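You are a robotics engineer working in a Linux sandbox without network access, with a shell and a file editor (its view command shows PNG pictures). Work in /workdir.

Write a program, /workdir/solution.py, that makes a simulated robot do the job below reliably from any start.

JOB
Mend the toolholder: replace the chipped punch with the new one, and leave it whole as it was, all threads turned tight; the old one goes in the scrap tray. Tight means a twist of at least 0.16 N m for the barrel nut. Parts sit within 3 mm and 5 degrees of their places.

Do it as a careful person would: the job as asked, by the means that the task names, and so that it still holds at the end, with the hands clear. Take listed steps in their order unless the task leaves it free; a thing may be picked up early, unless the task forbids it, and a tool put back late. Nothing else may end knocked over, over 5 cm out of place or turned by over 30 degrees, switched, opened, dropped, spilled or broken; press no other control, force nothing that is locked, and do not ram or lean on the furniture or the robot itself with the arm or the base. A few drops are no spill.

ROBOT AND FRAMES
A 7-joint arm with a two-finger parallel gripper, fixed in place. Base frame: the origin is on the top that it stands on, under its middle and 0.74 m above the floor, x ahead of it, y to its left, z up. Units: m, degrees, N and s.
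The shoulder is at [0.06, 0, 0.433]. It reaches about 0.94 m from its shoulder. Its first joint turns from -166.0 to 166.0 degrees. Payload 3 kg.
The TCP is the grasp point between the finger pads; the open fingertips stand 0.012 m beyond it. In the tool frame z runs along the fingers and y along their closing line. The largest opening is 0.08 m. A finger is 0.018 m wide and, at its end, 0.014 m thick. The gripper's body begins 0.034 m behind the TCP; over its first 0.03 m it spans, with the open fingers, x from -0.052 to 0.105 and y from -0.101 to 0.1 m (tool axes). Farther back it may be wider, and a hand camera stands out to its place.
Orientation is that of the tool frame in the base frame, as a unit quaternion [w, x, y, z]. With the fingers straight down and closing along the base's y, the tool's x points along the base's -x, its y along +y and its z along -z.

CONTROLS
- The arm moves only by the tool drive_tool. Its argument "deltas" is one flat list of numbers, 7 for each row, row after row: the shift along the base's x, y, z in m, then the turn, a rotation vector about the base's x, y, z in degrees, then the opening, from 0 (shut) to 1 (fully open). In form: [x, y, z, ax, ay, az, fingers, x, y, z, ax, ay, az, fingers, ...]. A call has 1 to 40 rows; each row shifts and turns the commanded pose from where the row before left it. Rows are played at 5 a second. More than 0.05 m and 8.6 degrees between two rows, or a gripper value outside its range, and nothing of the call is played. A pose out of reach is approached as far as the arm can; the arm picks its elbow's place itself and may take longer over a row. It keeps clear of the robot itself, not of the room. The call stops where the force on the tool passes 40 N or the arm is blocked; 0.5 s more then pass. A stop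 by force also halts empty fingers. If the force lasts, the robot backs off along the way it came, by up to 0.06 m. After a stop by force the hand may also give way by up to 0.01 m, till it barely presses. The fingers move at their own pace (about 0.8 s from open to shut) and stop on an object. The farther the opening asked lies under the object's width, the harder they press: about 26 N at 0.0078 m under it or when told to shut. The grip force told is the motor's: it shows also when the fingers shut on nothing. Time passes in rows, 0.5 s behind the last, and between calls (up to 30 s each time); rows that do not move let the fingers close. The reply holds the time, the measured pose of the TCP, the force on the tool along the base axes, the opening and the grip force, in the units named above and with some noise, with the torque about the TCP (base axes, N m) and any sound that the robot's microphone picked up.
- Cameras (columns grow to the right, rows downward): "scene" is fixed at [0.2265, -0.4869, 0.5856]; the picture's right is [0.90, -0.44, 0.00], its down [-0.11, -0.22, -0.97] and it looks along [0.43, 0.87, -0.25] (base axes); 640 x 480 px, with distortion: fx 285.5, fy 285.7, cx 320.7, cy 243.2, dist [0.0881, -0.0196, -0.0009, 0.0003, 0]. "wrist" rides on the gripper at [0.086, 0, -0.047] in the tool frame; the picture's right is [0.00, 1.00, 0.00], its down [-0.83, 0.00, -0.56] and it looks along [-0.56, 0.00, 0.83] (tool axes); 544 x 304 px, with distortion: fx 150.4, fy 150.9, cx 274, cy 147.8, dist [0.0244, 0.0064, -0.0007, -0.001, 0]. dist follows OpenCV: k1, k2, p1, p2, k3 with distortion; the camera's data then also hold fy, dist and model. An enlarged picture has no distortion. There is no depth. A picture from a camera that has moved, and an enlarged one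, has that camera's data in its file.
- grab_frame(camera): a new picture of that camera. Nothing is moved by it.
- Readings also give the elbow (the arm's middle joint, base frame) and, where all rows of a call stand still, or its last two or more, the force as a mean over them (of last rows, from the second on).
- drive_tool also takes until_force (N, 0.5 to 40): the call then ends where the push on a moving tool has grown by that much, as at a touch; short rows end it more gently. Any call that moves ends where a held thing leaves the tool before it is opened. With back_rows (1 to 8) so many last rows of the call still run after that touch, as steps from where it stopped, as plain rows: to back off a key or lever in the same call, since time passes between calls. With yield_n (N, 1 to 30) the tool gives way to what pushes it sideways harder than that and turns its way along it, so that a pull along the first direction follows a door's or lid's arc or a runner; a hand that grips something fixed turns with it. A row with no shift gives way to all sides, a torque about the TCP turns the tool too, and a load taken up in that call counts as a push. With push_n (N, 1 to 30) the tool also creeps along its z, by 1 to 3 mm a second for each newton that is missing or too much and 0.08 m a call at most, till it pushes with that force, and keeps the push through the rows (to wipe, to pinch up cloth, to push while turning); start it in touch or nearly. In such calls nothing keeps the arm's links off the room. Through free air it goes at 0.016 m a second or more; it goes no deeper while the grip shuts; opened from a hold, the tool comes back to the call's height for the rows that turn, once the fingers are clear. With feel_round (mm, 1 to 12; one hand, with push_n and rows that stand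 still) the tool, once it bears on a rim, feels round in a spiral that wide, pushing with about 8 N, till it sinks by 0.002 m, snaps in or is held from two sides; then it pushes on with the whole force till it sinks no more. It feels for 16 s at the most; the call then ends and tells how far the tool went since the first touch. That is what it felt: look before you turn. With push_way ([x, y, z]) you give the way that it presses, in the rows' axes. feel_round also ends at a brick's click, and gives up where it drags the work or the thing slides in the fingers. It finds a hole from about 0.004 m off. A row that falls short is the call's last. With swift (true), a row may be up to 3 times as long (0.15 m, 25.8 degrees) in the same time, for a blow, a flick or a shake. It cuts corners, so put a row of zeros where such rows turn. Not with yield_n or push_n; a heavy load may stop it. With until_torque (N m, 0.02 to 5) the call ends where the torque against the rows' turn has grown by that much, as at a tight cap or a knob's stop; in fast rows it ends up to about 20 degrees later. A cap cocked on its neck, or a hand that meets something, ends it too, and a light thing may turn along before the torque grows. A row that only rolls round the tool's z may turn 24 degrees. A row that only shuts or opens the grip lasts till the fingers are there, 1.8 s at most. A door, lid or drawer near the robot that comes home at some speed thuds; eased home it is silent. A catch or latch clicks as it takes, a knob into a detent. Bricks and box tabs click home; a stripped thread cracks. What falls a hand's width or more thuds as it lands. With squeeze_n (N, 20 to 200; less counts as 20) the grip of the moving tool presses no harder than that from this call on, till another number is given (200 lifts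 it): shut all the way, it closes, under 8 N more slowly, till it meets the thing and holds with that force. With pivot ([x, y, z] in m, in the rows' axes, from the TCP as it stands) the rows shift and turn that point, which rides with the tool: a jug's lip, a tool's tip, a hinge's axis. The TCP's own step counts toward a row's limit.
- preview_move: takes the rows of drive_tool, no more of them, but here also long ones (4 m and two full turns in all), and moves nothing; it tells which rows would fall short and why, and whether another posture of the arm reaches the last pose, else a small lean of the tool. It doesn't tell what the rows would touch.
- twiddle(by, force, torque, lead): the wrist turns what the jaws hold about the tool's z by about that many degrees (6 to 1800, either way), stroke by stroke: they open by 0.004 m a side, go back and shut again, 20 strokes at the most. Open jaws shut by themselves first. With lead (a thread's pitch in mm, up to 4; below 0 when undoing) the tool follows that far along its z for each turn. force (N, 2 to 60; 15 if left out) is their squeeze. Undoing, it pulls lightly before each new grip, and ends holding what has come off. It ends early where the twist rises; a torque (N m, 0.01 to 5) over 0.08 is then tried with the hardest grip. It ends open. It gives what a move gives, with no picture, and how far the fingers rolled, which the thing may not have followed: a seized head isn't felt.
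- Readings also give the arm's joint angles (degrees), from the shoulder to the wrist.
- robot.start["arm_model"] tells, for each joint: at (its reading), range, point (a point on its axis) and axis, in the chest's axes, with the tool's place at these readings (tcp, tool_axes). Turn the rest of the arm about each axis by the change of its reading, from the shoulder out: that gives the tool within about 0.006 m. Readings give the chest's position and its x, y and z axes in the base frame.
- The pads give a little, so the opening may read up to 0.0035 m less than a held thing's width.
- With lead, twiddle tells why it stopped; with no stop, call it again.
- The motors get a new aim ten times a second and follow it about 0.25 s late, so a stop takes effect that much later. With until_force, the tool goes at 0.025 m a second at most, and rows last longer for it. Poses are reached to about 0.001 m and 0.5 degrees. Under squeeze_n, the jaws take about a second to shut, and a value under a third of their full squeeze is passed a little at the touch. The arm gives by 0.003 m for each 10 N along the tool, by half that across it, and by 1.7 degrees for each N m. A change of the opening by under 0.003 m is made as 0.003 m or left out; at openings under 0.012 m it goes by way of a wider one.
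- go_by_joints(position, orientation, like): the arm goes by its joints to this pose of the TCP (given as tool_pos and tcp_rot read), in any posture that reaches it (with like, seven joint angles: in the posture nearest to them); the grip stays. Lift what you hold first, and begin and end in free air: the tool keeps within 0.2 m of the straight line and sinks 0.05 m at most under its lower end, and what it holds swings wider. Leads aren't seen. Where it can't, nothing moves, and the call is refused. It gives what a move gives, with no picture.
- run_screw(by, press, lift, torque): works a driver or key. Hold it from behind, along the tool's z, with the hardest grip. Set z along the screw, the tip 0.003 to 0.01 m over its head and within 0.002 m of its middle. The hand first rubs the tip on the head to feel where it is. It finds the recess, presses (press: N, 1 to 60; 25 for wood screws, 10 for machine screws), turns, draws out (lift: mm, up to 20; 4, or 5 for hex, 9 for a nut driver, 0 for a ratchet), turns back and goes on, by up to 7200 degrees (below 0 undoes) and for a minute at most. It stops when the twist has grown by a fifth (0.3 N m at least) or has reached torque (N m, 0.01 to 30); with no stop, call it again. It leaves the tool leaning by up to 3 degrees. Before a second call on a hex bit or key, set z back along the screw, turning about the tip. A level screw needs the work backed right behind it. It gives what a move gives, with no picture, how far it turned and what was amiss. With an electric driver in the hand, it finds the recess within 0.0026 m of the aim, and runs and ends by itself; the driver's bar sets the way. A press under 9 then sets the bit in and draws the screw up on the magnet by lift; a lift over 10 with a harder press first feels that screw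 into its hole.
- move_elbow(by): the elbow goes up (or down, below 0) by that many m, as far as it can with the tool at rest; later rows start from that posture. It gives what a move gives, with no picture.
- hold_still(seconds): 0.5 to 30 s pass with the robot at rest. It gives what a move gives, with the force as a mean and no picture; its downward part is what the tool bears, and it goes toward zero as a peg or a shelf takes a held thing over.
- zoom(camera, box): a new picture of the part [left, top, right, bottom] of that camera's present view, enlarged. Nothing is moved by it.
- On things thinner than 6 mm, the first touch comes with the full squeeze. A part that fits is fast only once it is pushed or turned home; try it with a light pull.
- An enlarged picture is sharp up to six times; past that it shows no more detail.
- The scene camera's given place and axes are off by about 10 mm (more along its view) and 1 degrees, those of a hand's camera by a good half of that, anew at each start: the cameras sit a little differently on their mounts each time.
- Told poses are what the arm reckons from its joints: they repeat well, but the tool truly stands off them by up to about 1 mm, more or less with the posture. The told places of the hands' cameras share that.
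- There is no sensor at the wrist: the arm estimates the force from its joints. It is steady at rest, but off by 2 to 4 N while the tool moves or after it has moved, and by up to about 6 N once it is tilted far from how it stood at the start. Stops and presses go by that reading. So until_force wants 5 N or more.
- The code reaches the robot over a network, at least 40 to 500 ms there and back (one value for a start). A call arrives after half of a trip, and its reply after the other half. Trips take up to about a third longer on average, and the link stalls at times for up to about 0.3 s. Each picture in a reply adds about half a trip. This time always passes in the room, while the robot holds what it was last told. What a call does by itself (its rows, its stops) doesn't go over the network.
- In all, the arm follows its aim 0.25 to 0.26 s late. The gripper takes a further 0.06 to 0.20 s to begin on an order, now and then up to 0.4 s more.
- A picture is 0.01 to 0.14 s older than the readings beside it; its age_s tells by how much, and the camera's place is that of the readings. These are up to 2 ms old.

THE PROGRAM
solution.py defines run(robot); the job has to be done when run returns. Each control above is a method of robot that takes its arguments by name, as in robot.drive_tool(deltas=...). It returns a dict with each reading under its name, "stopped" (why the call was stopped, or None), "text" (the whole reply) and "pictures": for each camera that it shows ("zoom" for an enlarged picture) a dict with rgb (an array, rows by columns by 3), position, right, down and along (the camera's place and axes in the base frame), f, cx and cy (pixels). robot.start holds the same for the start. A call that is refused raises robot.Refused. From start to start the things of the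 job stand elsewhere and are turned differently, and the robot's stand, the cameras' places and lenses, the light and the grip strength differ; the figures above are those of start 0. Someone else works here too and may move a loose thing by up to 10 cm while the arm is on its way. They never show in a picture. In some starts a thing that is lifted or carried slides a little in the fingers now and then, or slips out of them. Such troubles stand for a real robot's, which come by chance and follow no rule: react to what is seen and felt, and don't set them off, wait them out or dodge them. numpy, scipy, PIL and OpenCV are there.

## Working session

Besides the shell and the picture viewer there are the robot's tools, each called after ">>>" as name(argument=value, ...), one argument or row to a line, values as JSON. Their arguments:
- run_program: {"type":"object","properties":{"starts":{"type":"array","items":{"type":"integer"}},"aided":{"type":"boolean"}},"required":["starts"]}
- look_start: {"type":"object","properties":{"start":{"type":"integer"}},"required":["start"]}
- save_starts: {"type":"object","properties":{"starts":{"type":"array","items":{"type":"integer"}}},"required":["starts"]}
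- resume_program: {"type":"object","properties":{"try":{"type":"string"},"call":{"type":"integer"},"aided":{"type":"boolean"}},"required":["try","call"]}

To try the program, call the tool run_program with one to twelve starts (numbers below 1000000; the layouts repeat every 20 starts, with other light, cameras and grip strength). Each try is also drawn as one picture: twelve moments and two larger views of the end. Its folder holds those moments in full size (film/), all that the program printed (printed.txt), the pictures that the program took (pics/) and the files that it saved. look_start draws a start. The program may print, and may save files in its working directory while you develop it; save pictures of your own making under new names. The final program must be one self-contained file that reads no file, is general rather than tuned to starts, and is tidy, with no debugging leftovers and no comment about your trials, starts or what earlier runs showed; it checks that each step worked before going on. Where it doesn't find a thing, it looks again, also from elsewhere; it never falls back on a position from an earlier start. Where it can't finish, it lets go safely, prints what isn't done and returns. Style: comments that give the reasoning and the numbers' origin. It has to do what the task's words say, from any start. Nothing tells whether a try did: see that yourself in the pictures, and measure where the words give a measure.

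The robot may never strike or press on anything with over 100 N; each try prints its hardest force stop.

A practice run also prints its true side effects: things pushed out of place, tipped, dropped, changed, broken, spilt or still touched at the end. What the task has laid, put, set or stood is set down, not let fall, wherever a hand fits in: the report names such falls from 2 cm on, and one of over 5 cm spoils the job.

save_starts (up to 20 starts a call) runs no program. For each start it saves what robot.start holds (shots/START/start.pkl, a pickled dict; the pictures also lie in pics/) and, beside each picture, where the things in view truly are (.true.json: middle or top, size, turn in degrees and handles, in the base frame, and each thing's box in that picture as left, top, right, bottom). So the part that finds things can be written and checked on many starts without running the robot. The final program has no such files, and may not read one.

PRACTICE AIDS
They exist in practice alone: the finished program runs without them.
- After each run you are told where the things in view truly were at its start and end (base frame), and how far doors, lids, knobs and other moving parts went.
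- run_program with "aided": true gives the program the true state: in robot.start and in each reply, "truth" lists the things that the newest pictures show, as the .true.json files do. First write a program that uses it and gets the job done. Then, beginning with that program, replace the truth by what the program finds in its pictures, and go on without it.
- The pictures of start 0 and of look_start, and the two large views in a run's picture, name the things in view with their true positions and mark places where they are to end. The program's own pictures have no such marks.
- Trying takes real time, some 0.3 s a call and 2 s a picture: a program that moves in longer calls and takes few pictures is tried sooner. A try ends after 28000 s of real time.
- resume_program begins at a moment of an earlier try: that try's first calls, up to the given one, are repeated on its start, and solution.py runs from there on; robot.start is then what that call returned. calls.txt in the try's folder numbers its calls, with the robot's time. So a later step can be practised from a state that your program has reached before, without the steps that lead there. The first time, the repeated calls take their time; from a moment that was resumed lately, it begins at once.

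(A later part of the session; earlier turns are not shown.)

View /tmp/a.png

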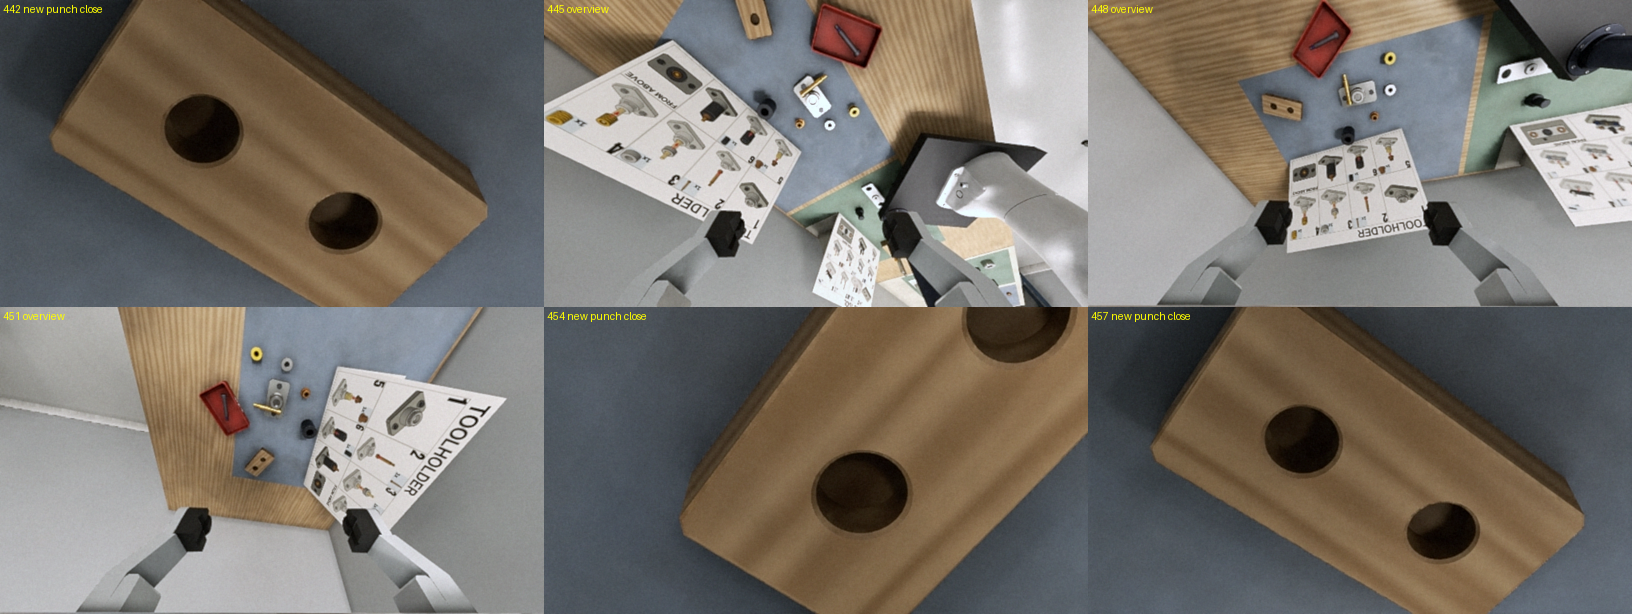

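```bash
cd /workdir; ls; cat build.sh; wc -l dev/*.py; cat dev/a_core.py
```

```text
build.sh
cases
dev
dev_v1
mont.py
pics
runs
shots
solution.py
start0
cd /workdir; cat dev/a_core.py dev/b_vision.py dev/b2_fit.py dev/c_things.py dev/d_job.py dev/rec.py > solution.py; [ -n "$1" ] && echo "$1" >> solution.py; python3 -m pyflakes solution.py 2>/dev/null | head; python3 -c "import ast;ast.parse(open('solution.py').read())"
   343 dev/a_core.py
   145 dev/b2_fit.py
   191 dev/b_vision.py
   222 dev/c_things.py
    27 dev/cases.py
   705 dev/d_job.py
    61 dev/dry.py
    16 dev/e1.py
    13 dev/e10.py
    21 dev/e2.py
    32 dev/e3.py
    65 dev/e4.py
    21 dev/e5.py
    71 dev/e6.py
    20 dev/e7.py
    14 dev/e8.py
    21 dev/e9.py
    29 dev/kin.py
    47 dev/lib0.py
    39 dev/off.py
    23 dev/offjob.py
    67 dev/rec.py
  2193 total
import contextlib
import functools
import itertools

import cv2
import numpy as np
from scipy import ndimage, optimize
from scipy.spatial.transform import Rotation

MM = 0.001
UP = np.array([0.0, 0.0, 1.0])
FULL_GAP = 0.08


class Trouble(Exception):
    """A step did not work out."""


def unit(v):
    return v / np.linalg.norm(v, axis=-1, keepdims=True)


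def heading(degrees):
    return np.array([np.cos(np.radians(degrees)), np.sin(np.radians(degrees)), 0.0])


def bearing(v):
    return float(np.degrees(np.arctan2(v[1], v[0])))


def wrap(degrees):
    return (degrees + 180.0) % 360.0 - 180.0


def at_height(p, z):
    return np.array([p[0], p[1], z])


def attitude(yaw, tilt=0.0):
    """Tool axes. The hand camera looks towards `yaw`; a positive tilt, about the
    closing line, raises the camera's side and points the fingers to yaw + 180."""
    ahead, s, c = heading(yaw), np.sin(np.radians(tilt)), np.cos(np.radians(tilt))
    return np.column_stack([-c * ahead + s * UP, heading(yaw + 90), -s * ahead - c * UP])


def lean_of(axis, yaw, tilt):
    """The tilt at which a part, gripped with its axis pointing this way, is upright."""
    x, _, z = axis @ attitude(yaw, tilt)
    return float(np.degrees(np.arctan2(x, -z)))


# ---------------------------------------------------------------- kinematics and room

class Kinematics:
    """The arm as robot.start["arm_model"] describes it."""

    def __init__(self, start):
        model, chest = start["arm_model"], np.array(start["chest position"])
        self.at = np.array(model["at"])
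        self.low, self.high = np.array(model["range"]).T
        # Only easy postures are planned: the elbow not far to a side, the wrist not flipped.
        self.low[2], self.high[2], self.low[5] = -50.0, 50.0, 5.0
        self.points = np.array(model["point"]) + chest
        self.axes = unit(np.array(model["axis"]))
        self.tcp = np.array(model["tcp"]) + chest
        self.tool = np.array(model["tool_axes"]).T
        self.shoulder = self.points[1]

    def forward(self, q):
        turns = Rotation.from_rotvec(self.axes * np.radians(q - self.at)[:, None]).as_matrix()
        R, t, points, axes = np.eye(3), np.zeros(3), [], []
        for turn, point, axis in zip(turns, self.points, self.axes):
            points.append(R @ point + t)
            axes.append(R @ axis)
            t, R = t + R @ (point - turn @ point), R @ turn
        return R @ self.tcp + t, R @ self.tool, np.array(points), np.array(axes)

    def solve(self, p, R, q, rounds=25):
        """Joint angles near q for a pose, and how many degrees they keep from the
        limits (negative if the pose is out of reach)."""
        middle, half = (self.high + self.low) / 2, (self.high - self.low) / 2
        for k in range(rounds):
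            p1, R1, points, axes = self.forward(q)
            miss = np.r_[p - p1, 0.3 * Rotation.from_matrix(R @ R1.T).as_rotvec()]
            if k and np.linalg.norm(miss) < 0.5 * MM:
                return q, float(np.min(half - np.abs(q - middle)))
            J = np.r_[np.cross(axes, p1 - points).T, 0.3 * axes.T]
            inverse = J.T @ np.linalg.inv(J @ J.T + 1e-4 * np.eye(6))
            away = -((q - middle) / half) ** 7 * (k < rounds - 6)
            step = inverse @ miss + (np.eye(7) - inverse @ J) @ away
            q = np.clip(q + np.degrees(step * min(1.0, 0.4 / np.abs(step).max())), self.low, self.high)
        return q, -1.0

    def azimuth(self, p):
        return bearing(p - self.shoulder)

    def posture(self, p, yaw, tilt):
        """The usual elbow-up posture for a pose, reached from the hand pointing down nearby."""
        az = self.azimuth(p)
        q = np.array([az, 40.0, 0.0, 110.0, 0.0, 35.0, 0.0])
        near = at_height(self.shoulder + 0.6 * heading(az), p[2])
        for turned, tilted, out in ((0.5, 0, 0), (1, 0, 0), (1, 0.5, 0), (1, 1, 0.5), (1, 1, 1)):
            q, margin = self.solve(near + out * (p - near), attitude(az + turned * (yaw - az), tilted * tilt), q)
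        return q, margin


def hand_boxes(gap):
    """The hand as boxes (middle, half size) in tool axes: the stated measures, with the
    body split into palm, side box and camera as the scene camera shows them."""
    g = gap / 2
    spans = [(-0.009, 0.009, g, g + 0.014, -0.006, 0.012), (-0.009, 0.009, -g - 0.014, -g, -0.006, 0.012),
             (-0.011, 0.011, g + 0.008, g + 0.027, -0.034, -0.006), (-0.011, 0.011, -g - 0.027, -g - 0.008, -0.034, -0.006),
             (-0.020, 0.020, -0.102, 0.102, -0.055, -0.034), (-0.030, 0.030, -0.104, 0.104, -0.145, -0.055),
             (-0.056, -0.028, -0.025, 0.025, -0.090, -0.046), (0.070, 0.096, -0.016, 0.016, -0.072, -0.034),
             (0.090, 0.106, -0.016, 0.016, -0.072, -0.044), (0.025, 0.080, -0.008, 0.008, -0.105, -0.060),
             (-0.048, 0.048, -0.048, 0.048, -0.310, -0.105)]
    spans = np.array(spans).reshape(-1, 3, 2)
    return spans.mean(2), (spans[:, :, 1] - spans[:, :, 0]) / 2


CORNERS = np.array([[x, y, z] for x in (-1, 1) for y in (-1, 1) for z in (-1, 1)], float)


def fingertip_depth(tilt):
    """How far below the TCP the pads' lowest corner is."""
    return 0.009 * abs(np.sin(np.radians(tilt))) + 0.012 * np.cos(np.radians(tilt))


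def box_points(place, length, width, heights, hollow=False):
    """Points 8 mm apart on level rectangles at (x, y, yaw), or only on their outlines."""
    along, across = np.meshgrid(*(np.linspace(-size / 2, size / 2, int(size / 0.008) + 2) for size in (length, width)))
    keep = (np.abs(along) == length / 2) | (np.abs(across) == width / 2) | (not hollow)
    level = at_height(place, 0) + np.outer(along[keep], heading(place[2])) + np.outer(across[keep], heading(place[2] + 90))
    return np.vstack([level + z * UP for z in heights])


def rod_points(foot, axis, radius, length):
    side = unit(np.cross(axis, [0.6, 0.8, 0.01]))
    other = np.cross(axis, side)
    return np.array([foot + h * axis + radius * (np.cos(a) * side + np.sin(a) * other)
                     for h in np.linspace(0, length, int(length / 0.01) + 2) for a in np.arange(12) * np.pi / 6])


class Room:
    """What stands on the bench, each thing as points on its surface."""

    def __init__(self, kinematics):
        self.kinematics = kinematics
        self.things = {}

    def points(self, skip=()):
        return np.vstack([np.full((1, 3), 9.0)] + [v for k, v in self.things.items() if k not in skip])

    def clearance(self, p, R, gap, skip=(), q=None):
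        """Least distance from the hand (with q also the forearm) to the things and the bench."""
        middles, halves = hand_boxes(gap)
        points = self.points(skip)
        local = (points[np.linalg.norm(points - p, axis=1) < 0.4] - p) @ R
        least = 0.1
        if len(local):
            outside = np.abs(local[:, None] - middles) - halves
            least = min(least, np.min(np.linalg.norm(np.maximum(outside, 0), axis=2) + np.minimum(outside.max(2), 0)))
        # The bench's height is known better than the things' places: its room counts threefold.
        least = min(least, 3 * (np.min(((middles[:, None] + halves[:, None] * CORNERS) @ R[2])[2:]) + p[2]))
        if q is not None:
            joints = self.kinematics.forward(q)[2]
            for share in np.linspace(0, 1, 5):
                link = joints[3] + share * (joints[4] - joints[3])
                least = min(least, np.linalg.norm(points - link, axis=1).min() - 0.08, link[2] - 0.08)
        return float(least)


# ---------------------------------------------------------------- moving

class Hand:
    """Moves the tool. Rows add to the commanded pose, which is not told, so it is reckoned
    here (aim) beside the pose that is wanted (goal, yaw, tilt)."""

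    def __init__(self, robot):
        self.robot = robot
        self.kinematics = Kinematics(robot.start)
        self.room = Room(self.kinematics)
        self.read(robot.start)
        self.opening = min(self.gap, FULL_GAP)
        self.failures = []  # places and yaws that the hand did not get to
        self.yaw = self.kinematics.azimuth(self.p) - self.q[6]
        self.stay()

    def read(self, reply):
        w, x, y, z = reply["tcp_rot"]
        self.reply = reply
        self.p, self.R = np.array(reply["tool_pos"]), Rotation.from_quat([x, y, z, w]).as_matrix()
        self.gap, self.q = reply["finger_gap"], np.array(reply["joint angles"])
        self.force, self.moment = np.array(reply["wrist_force"]), np.array(reply["moment"])
        self.stopped = reply["stopped"] or ("out of reach" if "out of reach" in reply["text"] else None)

    def stay(self, near_yaw=None):
        """Takes the measured pose for both the commanded and the wanted one."""
        near_yaw = self.yaw if near_yaw is None else near_yaw
        self.yaw = near_yaw + wrap(bearing(self.R[:, 1]) - 90 - near_yaw)
        self.tilt = float(np.degrees(np.arctan2(self.R[2, 0], -self.R[2, 2])))
        self.goal, self.aim, self.aim_R = self.p.copy(), self.p.copy(), self.R.copy()

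    def rows(self, poses):
        rows, p, R = [], self.aim, self.aim_R
        for p1, yaw, tilt, opening in poses:
            R1 = attitude(yaw, tilt)
            rows += [*(p1 - p), *Rotation.from_matrix(R1 @ R.T).as_rotvec(degrees=True), opening / FULL_GAP]
            p, R = p1, R1
        return [float(v) for v in rows]

    def play(self, poses, free=True, **options):
        """Runs through poses (place, yaw, tilt, opening), one a row. False if it was stopped.
        In free air the next call makes up for what this one missed; in touch it must not."""
        for first in range(0, len(poses), 40):
            batch = poses[first:first + 40]
            self.read(self.robot.drive_tool(deltas=self.rows(batch), **options))
            p, yaw, tilt, self.opening = batch[-1]
            if self.stopped:
                self.stay(min(batch, key=lambda row: np.linalg.norm(row[0] - self.p)
                              + np.linalg.norm(attitude(*row[1:3]) - self.R))[1])
                if "left the tool" in self.stopped:
                    raise Trouble("a part slipped out of the fingers")
                return False
            self.goal, self.yaw, self.tilt, R, gain = p, yaw, tilt, attitude(yaw, tilt), 0.8 * free
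            self.aim = p + gain * (self.p - p)
            self.aim_R = Rotation.from_rotvec(gain * Rotation.from_matrix(self.R @ R.T).as_rotvec()).as_matrix() @ R
        return True

    def leg(self, start, end, step=0.035, opening=None):
        """Rows for a straight leg between (place, yaw, tilt) poses, easing in and out."""
        a, b = np.r_[start[0], start[1:]], np.r_[end[0], end[1:]]
        need = max(np.linalg.norm((b - a)[:3]) / step, np.hypot(*(b - a)[3:]) / 7.5)
        speeds = np.ones(int(np.ceil(need))) if need <= 2 else np.r_[0.35, 0.7, np.ones(int(np.ceil(need - 2))), 0.7, 0.35]
        shares = np.cumsum(speeds) / speeds.sum() if len(speeds) else [1.0]
        opening = self.opening if opening is None else opening
        return [(v[:3], v[3], v[4], opening) for v in (a + s * (b - a) for s in shares)]

    def pose(self):
        return self.goal, self.yaw, self.tilt

    def move(self, p=None, yaw=None, tilt=None, opening=None, step=0.035, **options):
        end = (self.goal if p is None else p, self.yaw if yaw is None else yaw, self.tilt if tilt is None else tilt)
        return self.play(self.leg(self.pose(), end, step, opening), **options)

    def fingers(self, opening, **options):
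        return self.play([(*self.pose(), opening)], **options)

    def route_clearance(self, stops, gap):
        q, least = self.q, 0.1
        for start, end in zip(stops, stops[1:]):
            for p, yaw, tilt, _ in self.leg(start, end)[::2] + [(*end, 0)]:
                R = attitude(yaw, tilt)
                q = self.kinematics.solve(p, R, q, 10)[0]
                least = min(least, self.room.clearance(p, R, gap, q=q))
        return least

    def routes(self, start, end, gap):
        """Ways between two poses that keep clear of things, the plain and roomy ones first:
        turning on the way, or at some place, or with the hand pointing down meanwhile."""
        middle = (start[0] + end[0]) / 2
        inward = -0.1 * heading(self.kinematics.azimuth(middle)) + 0.05 * UP
        ways, narrow = [[]], []
        for via in (middle, start[0], end[0], middle + inward, at_height(middle + inward, 0.34)):
            ways.append([(via, *start[1:]), (via, *end[1:])])
            ways.append([(via, start[1], 0.0), (via, end[1], 0.0)])
        for way in ways:
            stops = [start, *way, end]
            room = self.route_clearance(stops, gap)
            if room > 0.02:
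                yield stops
            elif room > 0.003:
                narrow.append((room, stops))
        yield from (stops for _, stops in sorted(narrow, key=lambda way: -way[0]))

    def travel(self, p, yaw, tilt, height, opening=None):
        """Straight up to the height, across, and straight down to the pose, by a way that the
        arm's own preview finds in reach."""
        height = max(height, p[2])
        for again in (False, True):
            if again or abs(self.q[2]) > 70 or self.q[5] < 0:
                self.unwind()
            start, end = (at_height(self.goal, max(height, self.goal[2])), self.yaw, self.tilt), (at_height(p, height), yaw, tilt)
            for route in self.routes(start, end, self.gap if opening is None else opening):
                stops, poses = [self.pose(), *route, (p, yaw, tilt)], []
                for k, (a, b) in enumerate(zip(stops, stops[1:])):
                    if np.linalg.norm(a[0] - b[0]) > 1e-5 or a[1:] != b[1:]:
                        poses += self.leg(a, b, opening=opening if k else None)
                # A last row at rest lets the arm settle for the picture that follows.
                poses.append((p, yaw, tilt, self.opening if opening is None else opening))
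                sample = poses[::-(len(poses) // 40 + 1)][::-1]
                if "fall short" not in self.robot.preview_move(deltas=self.rows(sample))["text"]:
                    if self.play(poses):
                        return
                    raise Trouble("the arm was stopped on its way (%s)" % self.stopped)
                note("preview refuses", len(route), self.q, p, yaw, tilt)
        self.failures.append((p, yaw))
        raise Trouble("no free way for the hand")

    def unwind(self):
        """Goes by the joints to an easy posture, high above everything on the bench. Stages of
        45 degrees at most are taken even where the wrist has to flip back."""
        note("UNWIND", self.q)
        self.move(at_height(self.goal, max(self.goal[2], 0.38)))
        az = self.kinematics.azimuth(self.p)
        easy = self.kinematics.posture(at_height(self.kinematics.shoulder + 0.5 * heading(az), 0.42), az + 45, 0)[0]
        for q in np.linspace(self.q, easy, int(np.abs(easy - self.q).max() / 45) + 2)[1:]:
            p, R = self.kinematics.forward(q)[:2]
            x, y, z, w = Rotation.from_matrix(R).as_quat().tolist()
            self.read(self.robot.go_by_joints(position=p.tolist(), orientation=[w, x, y, z], like=q.tolist()))
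            self.stay(az + 45)

    def best_attitude(self, places, tilts, gap, skip=(), yaws=range(0, 360, 10)):
        """Yaw and tilt for the TCP, whose place (or None) is a function of both: the first of the
        tilts that leaves 12 mm of room within easy reach, else the roomiest. Returns (room, yaw,
        tilt), or None. Poor reach and earlier failures are taken off the room."""
        best = None
        for rank, tilt in enumerate(tilts):
            options = []
            for turn in yaws:
                p, R = places(turn, tilt), attitude(turn, tilt)
                # The leaflet leans, so the way down may be narrower than its end.
                room = 0.0 if p is None else min(self.room.clearance(at_height(p, z), R, gap, skip)
                                                 for z in np.arange(p[2], max(p[2], 0.15) + 0.02, 0.04))
                if room > 0.002:
                    # The last joint spans -119 to 209 degrees from the arm's azimuth; a tilt eases it.
                    az = self.kinematics.azimuth(p)
                    yaw = float(az + 5 + wrap(turn - az - 5))
                    failed = sum(abs(yaw - other) < 25 and np.hypot(*(p - q)[:2]) < 0.012 for q, other in self.failures)
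                    if yaw > az - 95 - 1.1 * max(tilt, 0):
                        options.append((min(room, 0.025), 0.015 * failed + 0.0005 * rank + 1e-5 * abs(yaw - self.yaw), yaw, p))
            for room, loss, yaw, p in sorted(options, key=lambda option: option[1] - option[0]):
                if best and room - loss <= best[0]:
                    break
                q, margin = self.kinematics.posture(p, yaw, tilt)
                room = min(room, self.room.clearance(p, attitude(yaw, tilt), gap, skip, q))
                # Each degree less than 20 from a joint's limit weighs like a millimetre less room.
                loss += MM * max(20 - margin, 0)
                if margin > 3 and room > 0.002 and (not best or room - loss > best[0]):
                    best = (room - loss, yaw, tilt)
            if best and best[0] + 0.0005 * rank > 0.012:
                break
        return best
```

```bash
cd /workdir; sed -n 1,360p dev/d_job.py
```

```text
# ---------------------------------------------------------------- the job

SURE = 0.38  # likeness: a part in its place gives 0.5 and more, a wrong place about 0.2
CARRY = PUNCH_TIP + 0.014  # whatever is carried stays above this
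TILTS = (-22, 48)  # how far the hand can tilt close above the bench
TIGHT = 0.16
PATIENCE = 45  # steps and recoveries before the job is given up; it takes 10 without a mishap


class Job:
    def __init__(self, robot):
        self.hand = Hand(robot)
        self.eye = Eye(robot, self.hand)
        self.room = self.hand.room
        self.parts = toolholder_parts()
        self.nut, self.nose, self.spring, self.collar, self.old, self.new = self.parts
        self.rings = self.parts[:4]
        self.holder, self.parking, self.work_poses = None, {}, []
        self.held = None  # the part in the fingers,
        self.held_foot, self.lean = None, 0.0  # its foot in tool axes, the tilt that holds it upright
        self.opening = FULL_GAP  # of the fingers before they last shut
        self.scrapped, self.twist = False, None

    # ------------------------------------------------------------ finding the work

    def survey(self):
        """Finds mat, leaflet, tray, holder and new punch from above the leaflet's height."""
        hand, eye = self.hand, self.eye
        hand.move(at_height(hand.p, 0.42), opening=FULL_GAP)
        az, around = hand.kinematics.azimuth(hand.p), []
        for turn in (-55, 45, 145):
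            hand.move(yaw=az + turn)
            around.append(keep("pan", eye.look()))
        grid = ground_grid(hand.p, 0.7, 0.005)
        mat = largest_patch(ndimage.binary_opening(share_of_views(around, grid, is_mat) > 0.5, iterations=3))
        if not mat.any():
            raise Trouble("no work mat in sight")
        focus, tray = grid[mat].mean(0), find_tray(around, grid[mat].mean(0), 0.5)
        focus = focus if tray is None else (focus + at_height(tray, 0)) / 2
        az, self.wide, self.near = hand.kinematics.azimuth(focus), [], []
        for turns, back in (((70, 15, -40), 0.1), ((-10, 45, 110), 0.03), ((95, 55, 0), 0.18)):
            for turn in turns:
                hand.travel(at_height(focus, 0.35) - back * heading(az + turn), az + turn, 0, 0.35)
                self.wide.append(keep("wide", eye.look()))
                self.near.append(keep("near", eye.look_at(ground_grid(focus, 0.13, 0.13).reshape(-1, 3))))
            if (self.holder is not None or self.holder_found(focus)) and self.map_bench(self.holder) and self.new_punch_found():
                return
        raise Trouble("holder, tray or new punch not found")

    def map_bench(self, middle):
        """Leaflet, tray and mat as the survey's views show them. False if one is missing."""
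        leaflet, tray = find_leaflet(self.wide, middle), find_tray(self.wide, middle, 0.4)
        if leaflet is None or tray is None:
            return False
        self.leaflet = leaflet
        sheet = np.array([(x, 0.134 * up, 0.265 * up) for x in np.linspace(-0.21, 0.21, 29) for up in np.linspace(0, 1, 21)])
        self.room.things["leaflet"] = at_height(leaflet, 0) + sheet @ frame(UP, leaflet[2]).T
        self.mark_tray(tray)
        self.grid = ground_grid(middle, 0.55, 0.005)
        self.mat = largest_patch(ndimage.binary_opening(share_of_views(self.wide, self.grid, is_mat) > 0.5, iterations=2))
        self.off_mat = ndimage.distance_transform_edt(~self.mat) * 0.005
        strange = ndimage.binary_opening(share_of_views(self.wide, self.grid, is_bare) < 0.3, iterations=2)
        strange &= ~behind_leaflet(leaflet, self.grid, 0.03) & (np.linalg.norm(self.grid - at_height(tray, 0), axis=2) > 0.11)
        strange &= ~ndimage.binary_dilation(hull(self.mat))
        self.own_ground = ~strange & (self.off_mat < 0.2)
        # What is beside the mat and is not bare bench counts as 0.1 m high, or if white as a leaflet.
        white = ndimage.binary_opening(strange & (share_of_views(self.wide, self.grid, is_white) > 0.9), iterations=6)
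        self.room.things["beyond"] = np.vstack([
            self.grid[patch & ~ndimage.binary_erosion(patch) & (self.off_mat < 0.2)][::3] + z * UP
            for patch, heights in ((strange, (0.02, 0.06, 0.1)), (white, (0.14, 0.18, 0.22, 0.26))) for z in heights])
        return True

    def holder_found(self, focus):
        """Finds the holder, looks at it closely and calibrates the camera on it."""
        hand, eye = self.hand, self.eye
        if not self.map_bench(focus):
            return False
        allowed = (self.off_mat < 0.06) & ~behind_leaflet(self.leaflet, self.grid, 0.03)
        for guess in holder_candidates(self.near, self.grid, allowed)[:2]:
            place, views = at_height(guess, 0), []
            self.facing = hand.kinematics.azimuth(place) + 45
            for turn, height in ((0, 0.20), (-75, 0.14), (0, 0.14), (75, 0.14)):
                hand.travel(place + height * UP, self.facing + turn, 0, height)
                views.append(keep("cal", eye.look_at(rod_points(place, UP, 0.04, 0.1))))
            holder, eye.mount = calibrate(views, guess)
            matches = [edge_match(v, WHOLE_HOLDER, *flat(holder)[:2], 0.7)[0] for v in views]
            note("holder", holder, eye.mount, matches)
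            if min(matches) > 0.3:
                eye.doubt, self.plate, self.holder = 0.002, holder, at_height(holder, 0)
                self.room.things["plate"] = np.vstack([box_points(holder, 0.104, 0.058, [0.009])] + [
                    rod_points(self.holder + side * 0.038 * heading(holder[2]) + 0.016 * UP, UP, 0.007, 0) for side in (-1, 1)])
                self.room.things["boss"] = rod_points(self.holder, UP, 0.021, 0.039)
                for part in self.parts[:5]:
                    self.mark(part, self.holder + part.seat * UP)
                return True
            eye.mount = np.zeros(6)
        return False

    def new_punch_found(self):
        grid = ground_grid(self.holder, 0.35, 0.003, BLOCK_FLOOR)
        allowed = ~behind_leaflet(self.leaflet, grid, 0.02) & (np.linalg.norm(grid - self.holder, axis=2) > 0.05)
        for foot in standing_candidates(self.wide + self.near, self.new, grid, allowed)[:1]:
            self.mark(self.new, foot)
            self.mark_block(self.wide + self.near)
            return True
        return False

    def mark_tray(self, tray):
        self.tray = tray
        self.room.things["tray"] = box_points(tray, 0.14, 0.085, [0.008, 0.018, 0.028], hollow=True)
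        note("tray", tray)

    def mark_block(self, views):
        self.block = block = block_of(views, self.new.foot)
        self.room.things["block"] = np.vstack([box_points(block, 0.11, 0.056, [0.01], hollow=True), box_points(block, 0.11, 0.056, [0.02])])
        note("block", block)

    def mark(self, part, foot, axis=UP):
        part.foot, part.axis = foot, axis
        self.room.things[part.name] = part.outline(foot, axis)

    def in_holder(self, part):
        return part is not self.held and np.hypot(*(part.foot - self.holder)[:2]) < 0.012 and part.foot[2] > 0.025

    def seated(self, part):
        return np.array_equal(part.foot, self.holder + part.seat * UP) and part.axis is UP

    def in_tray(self, part):
        ends = part.foot + np.outer([0, part.shape.height], part.axis) - at_height(self.tray, 0)
        return bool(np.all(np.abs(ends @ frame(UP, self.tray[2])) < [0.07, 0.0425, 0.028]))

    def stack(self):
        """Names of what stands on the holder's axis: the fingers are meant to be near these."""
        return ["boss"] + [part.name for part in self.parts if self.in_holder(part)]

    def choose_parking(self, part, suits=lambda spot: True):
        """A spot on the bare mat, near the holder but clear of the hand's work there."""
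        hand, tried = self.hand, []
        self.parking.pop(part, None)
        spots = self.grid[::2, ::2][ndimage.binary_erosion(self.mat, iterations=8)[::2, ::2]]
        cost = np.linalg.norm(spots - self.holder, axis=1)
        for thing in (self.tray, self.new.foot):
            cost += 2 * np.maximum(0.2 - np.linalg.norm(spots - at_height(thing, 0), axis=1), 0)
        for spot in spots[np.argsort(cost)]:
            alone = Room(hand.kinematics)
            alone.things[part.name] = part.outline(spot, UP)
            if (all(np.linalg.norm(spot - other) > 0.065 for other in self.parking.values())
                    and all(np.linalg.norm(spot - other) > 0.035 for other in tried)
                    and np.linalg.norm(self.room.points([part.name]) - spot, axis=1).min() > 0.04
                    and min(alone.clearance(p, R, FULL_GAP / 2) for p, R in self.work_poses) > 0.0135):
                p = spot + part.grip * UP
                best = hand.best_attitude(lambda *_: p, part.tilts, part.opening, [part.name], range(0, 360, 20))
                if best and best[0] > 0.012:
                    if suits(spot):
                        self.parking[part] = spot
                        self.work_poses.append((p, attitude(*best[1:])))
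                        note("parking", part.name, spot, best)
                        return
                    tried.append(spot)
        raise Trouble("no room on the mat for the " + part.name)

    def plan_parking(self):
        """The last part off is the first on again, so each only has to keep out of the hand's
        way for those that come off after it."""
        for part in (self.old, self.collar, self.spring, self.nose, self.nut):
            p = part.foot + part.grip * UP
            best = self.hand.best_attitude(lambda *_: p, part.tilts, part.opening, self.stack())
            if not best:
                raise Trouble("no room for the hand at the " + part.name)
            self.work_poses.append((p, attitude(*best[1:])))
            if part is not self.old:
                self.choose_parking(part)

    # ------------------------------------------------------------ looking for parts

    def sight(self, part):
        """Looks closely where a loose part is thought to be, and measures its place."""
        axes = frame(part.axis)
        view = keep(part.name + " at", self.eye.look_at(part.outline(part.foot, part.axis), 0.008))
        spots = ground_grid(part.foot, 0.008, 0.5 * MM, part.foot[2]).reshape(-1, 3)
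        guess = spots[np.argmax(edge_match(view, part.shape, spots, axes, 2.0))]
        foot = fit_edges([(view, part.shape, lambda x: (x, axes, None))], guess, [2 * MM, 2 * MM, 0.5 * MM])
        like = likeness(view, part, foot, part.axis)
        note("sight", part.name, foot, "moved", (foot - part.foot) * 1000, "like %.2f" % like)
        if like < SURE:
            raise Trouble("the %s is not where it was" % part.name)
        self.mark(part, at_height(foot, part.foot[2]), part.axis)

    def close_views(self, part, foot, axis, border, sectors):
        """Enlarged pictures of a part from above the punch's height, one from each sector of yaws
        (from the arm's azimuth) that has room for the hand."""
        p = at_height(foot + part.shape.height / 2 * axis, PUNCH_TIP + 0.03)
        az = int(self.hand.kinematics.azimuth(p))
        for low, high in sectors:
            best = self.hand.best_attitude(lambda *_: p, [0, -20], part.opening, yaws=range(az + low, az + high, 10))
            if best:
                self.carry(p, *best[1:], part.opening)
                yield keep(part.name + " close", self.eye.look_at(part.outline(foot, axis), border))

    def seen_in_holder(self, part):
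        """Looks, if need be from several sides, whether the part is on the holder's axis, and how high."""
        seat = self.holder + part.seat * UP
        for view in self.close_views(part, seat, UP, 0.008, [(-90, 180), (-50, 20), (80, 150)]):
            guesses = [seat + z * MM * UP for z in (0, -2, 2, 4, 6, 9, 13, 17)]
            foot = best_fit(view, part.shape, upright, guesses, [MM / 2, MM / 2, MM], seat)
            note("fitted", part.name, (foot - seat) * 1000, "like %.2f" % likeness(view, part, foot, UP))
            if likeness(view, part, foot, UP) > SURE:
                self.mark(part, seat if np.linalg.norm(foot - seat) < 2.5 * MM else foot)
                return True
        return False

    def overview(self, middle, half):
        """Pictures of a square of the bench from three sides and from above the leaflet's height.
        There the hand points down with ease between 0.42 and 0.62 m from the shoulder."""
        hand, views, shoulder = self.hand, [], self.hand.kinematics.shoulder
        az, reach = hand.kinematics.azimuth(middle), np.hypot(*(middle - shoulder)[:2])
        p = at_height(shoulder + np.clip(reach, 0.42, 0.62) * heading(az), 0.3 + 0.06 * bool(self.held))
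        for turn in (110, 45, -20) if reach > 0.36 else (170, 125, 80):
            hand.travel(p - 0.04 * heading(az + turn), az + turn, 0, p[2], None if self.held else FULL_GAP)
            views.append(keep("overview", self.eye.look_at(ground_grid(middle, half, half).reshape(-1, 3))))
        return views

    def is_free(self, points, part):
        """Which points the part could take up: over this job's share of the bench, outside the
        known things, and not where a picture on the leaflet might be taken for it."""
        index = np.clip(np.rint((points - self.grid[0, 0])[..., :2] / 0.005).astype(int), 0, len(self.grid) - 1)
        free = self.own_ground[index[..., 0], index[..., 1]] & (points[..., 2] > -0.002) & ~behind_leaflet(self.leaflet, points, 0.005)
        for place, half in ((self.plate, [0.051, 0.028, 0.011]), (self.block, [0.055, 0.028, 0.022])):
            free &= np.any(np.abs((points - at_height(place, 0)) @ frame(UP, place[2])) > half, -1)
        others = [(other.foot, other.axis, other.width / 2 - MM, other.shape.height) for other in self.parts if other is not part]
        for foot, axis, radius, length in others + [(self.holder, UP, 0.016, 0.039)]:
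            local = (points - foot) @ frame(axis)
            free &= (np.hypot(local[..., 0], local[..., 1]) > radius) | (local[..., 2] < 0) | (local[..., 2] > length)
        return free

    def plausible(self, part, foot, axis):
        """Whether the part can be there: in free space, and not sunk into bench or holder."""
        middle, low = foot + part.shape.height / 2 * axis, foot[2] + part.lowest(axis)
        floor = part.seat if np.hypot(*(middle - self.holder)[:2]) < 0.015 else 0.0
        return low > floor - 0.005 and self.is_free(middle + part.body(axis), part).mean() > 0.75

    def examine(self, part, foot, axis):
        """Measures a likely place of the part from two sides. Returns (foot, axis, likeness)."""
        views = list(itertools.islice(self.close_views(part, foot, axis, 0.012, [(-50, 20), (80, 150), (20, 80), (150, 190)]), 2))
        # Spring and collar are alike at both ends; the others may be taken the wrong way round.
        ends = [(foot, axis), (foot + part.shape.height * axis, -axis)]
        guesses = [max(ends, key=lambda pose: pose[1][2])] if part.shape.bore else ends
        guesses += [(at_height(foot, -part.lowest(axis)), axis) for foot, axis in guesses if foot[2] + part.lowest(axis) < 0.008]
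        fits = [fit_pose(views, part, *guess, reaches) for guess in guesses for reaches in ((16, 10, 6, 4, 3, 2), (8, 5, 3, 2)) if views]
        fit = max((fit for fit in fits if self.plausible(part, *fit[:2])), key=lambda fit: fit[2], default=(foot, axis, 0.0))
        note("examined", part.name, *fit)
        return fit

    def mark_found(self, part, foot, axis, views):
        """Notes a measured pose; one that is nearly that of resting on the mat or in the block is taken for it."""
        if part is self.new and axis[2] > 0.98 and abs(foot[2] - BLOCK_FLOOR) < 3 * MM:
            self.mark(part, at_height(foot, BLOCK_FLOOR))
            self.mark_block(views)
        elif foot[2] + part.lowest(axis) < 2.5 * MM:
            axis = UP if axis[2] > 0.99 else axis
            self.mark(part, at_height(foot, -part.lowest(axis)), axis)
        else:
            self.mark(part, foot, axis)

    def search(self, part):
        """Finds a part that fell or was moved: in the holder, near its last place, or anywhere."""
        self.room.things.pop(part.name, None)
        if np.hypot(*(part.foot - self.holder)[:2]) < 0.05 and self.seen_in_holder(part):
            return
        tiles = ground_grid(part.foot, 0.36, 0.18).reshape(-1, 3)
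        for middle in tiles[np.argsort(np.linalg.norm(tiles - part.foot, axis=1), kind="stable")]:
            if self.is_free(ground_grid(middle, 0.09, 0.01, 0.04), part).mean() < 0.05:
                continue
            views, fits = self.overview(middle, 0.11), []
            note("searching", part.name, repr([float(v) for v in middle.round(4)]))
            poses = fallen_candidates(views, part, ground_grid(middle, 0.132, 0.003), lambda p: self.is_free(p, part), self.holder)
            for foot, axis in [pose for pose in poses if self.plausible(part, *pose)][:3]:
                fits.append(self.examine(part, foot, axis))
                if fits[-1][2] > 0.6:
                    break
            foot, axis, like = max(fits, key=lambda fit: fit[2], default=(None, None, 0.0))
            if like > SURE:
                return self.mark_found(part, foot, axis, views)
        raise Trouble("the %s is not to be seen" % part.name)

    # ------------------------------------------------------------ taking up

    def held_axis(self, lean=None):
        """The held part's axis in tool axes."""
        return attitude(0, self.lean if lean is None else lean)[2]

    def carry(self, p, yaw, tilt, opening=None):
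        """Travels so high that fingertips and held part pass over the punch's tip."""
        below = 0.016
        if self.held:
            points, tilts = self.held.outline(self.held_foot, self.held_axis()), (0, tilt, self.hand.tilt)
            below = max(below, *(-(points @ attitude(0, t)[2]).min() for t in np.linspace(min(tilts), max(tilts), 7)))
        self.hand.travel(p, yaw, tilt, CARRY + below, opening)

    def grip_options(self, part):
        """Ways to grip the part as it lies, the best first: opening, distance from its foot,
        tilts and yaws. The pads close level, so across the axis of a part that lies."""
        any_yaw, openings = range(0, 360, 10), (part.opening, part.width + 0.008)
        along, across = ([bearing(part.axis) + turn + end + skew for end in (0, 180) for skew in (0, -10, 10, -20, 20)] for turn in (0, 90))
        if self.in_holder(part) and part.axis[2] > 0.9:
            # What hangs askew on the holder is squared by the pads.
            return itertools.product([part.opening + part.grip * np.hypot(*part.axis[:2])], [part.grip], [part.tilts],
                                     [across] * bool(part.axis[2] < 0.998) + [any_yaw])
        if part.axis[2] > 0.95:
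            return itertools.product(openings, [part.grip], [part.tilts, [20, 0, -15]], [any_yaw])
        # The nut is so heavy that it would swivel in the pads unless taken near its middle.
        grips = [0.033 if part is self.nut else part.shape.height - part.grip if part.axis[2] < -0.7 else part.grip]
        grips += [0.035, 0.02, 0.07] if part not in self.rings else [part.shape.height / 2] * (part is not self.nose)
        return itertools.product(openings, grips, [TILTS[::-1], [35, -12], [20, 0]], [any_yaw if part.axis[2] < -0.95 else along])

    def pull_out(self, part):
        """Pinches a part that cannot be gripped properly where it lies, any way round, and puts
        it down in the open. It has to be looked for there."""
        hand, middle = self.hand, part.foot + part.shape.height / 2 * part.axis
        sizes = (2 * part.shape.radius, part.shape.height, np.hypot(2 * part.shape.radius, part.shape.height))

        def place(spot, tilt):
            return at_height(spot, max(spot[2], fingertip_depth(tilt) + 1.5 * MM))

        plans = [(hand.best_attitude(lambda _, tilt: place(middle, tilt), [0, 20, -12, 35, *TILTS], opening), opening)
                 for opening in {min(size + 0.014, FULL_GAP) for size in sizes}]
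        here, self.opening = max((plan for plan in plans if plan[0]), default=(None, self.opening))
        if here:
            self.choose_parking(part)
            spot = self.parking[part] + min(sizes) / 2 * UP
            there = hand.best_attitude(lambda _, tilt: place(spot, tilt), here[2:], self.opening)
            note("pull out", part.name, here, there, self.opening)
            for p, (_, yaw, tilt), before, after in ((middle, here, self.opening, 0.0), (spot, there, 0.0, self.opening)) if there else ():
                hand.travel(place(p, tilt) + 0.05 * UP, yaw, tilt, CARRY + 0.05, before)
                hand.move(place(p, tilt), step=0.005, until_force=8)
                hand.fingers(after, free=False)
                part.foot = p

    def grip(self, part):
        """Goes down round the part and shuts the fingers on it."""
        hand, on_holder = self.hand, self.in_holder(part)
        options, top = self.grip_options(part), max(part.outline(part.foot, part.axis)[:, 2].max(), PUNCH_TIP * on_holder)
        if on_holder and part.axis[2] > 0.9:
            self.mark(part, at_height(self.holder, part.foot[2]))

        def place(tilt):
            p = part.foot + along * part.axis
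            return at_height(p, max(p[2], part.foot[2] + part.lowest(part.axis) + fingertip_depth(tilt) + 1.5 * MM))

        def places(yaw, tilt):
            # A fallen part is taken with a tilt that lets the hand turn it towards upright.
            helps = abs(lean_of(part.axis, yaw, tilt)) < abs(lean_of(part.axis, yaw, 0)) + 1
            return place(tilt) if helps or part.axis[2] > 0.95 else None

        plans = []
        for opening, along, tilts, yaws in options:
            best = hand.best_attitude(places, tilts, opening, self.stack() if on_holder else [part.name], yaws)
            plans += [(*best, opening, along)] if best else []
```

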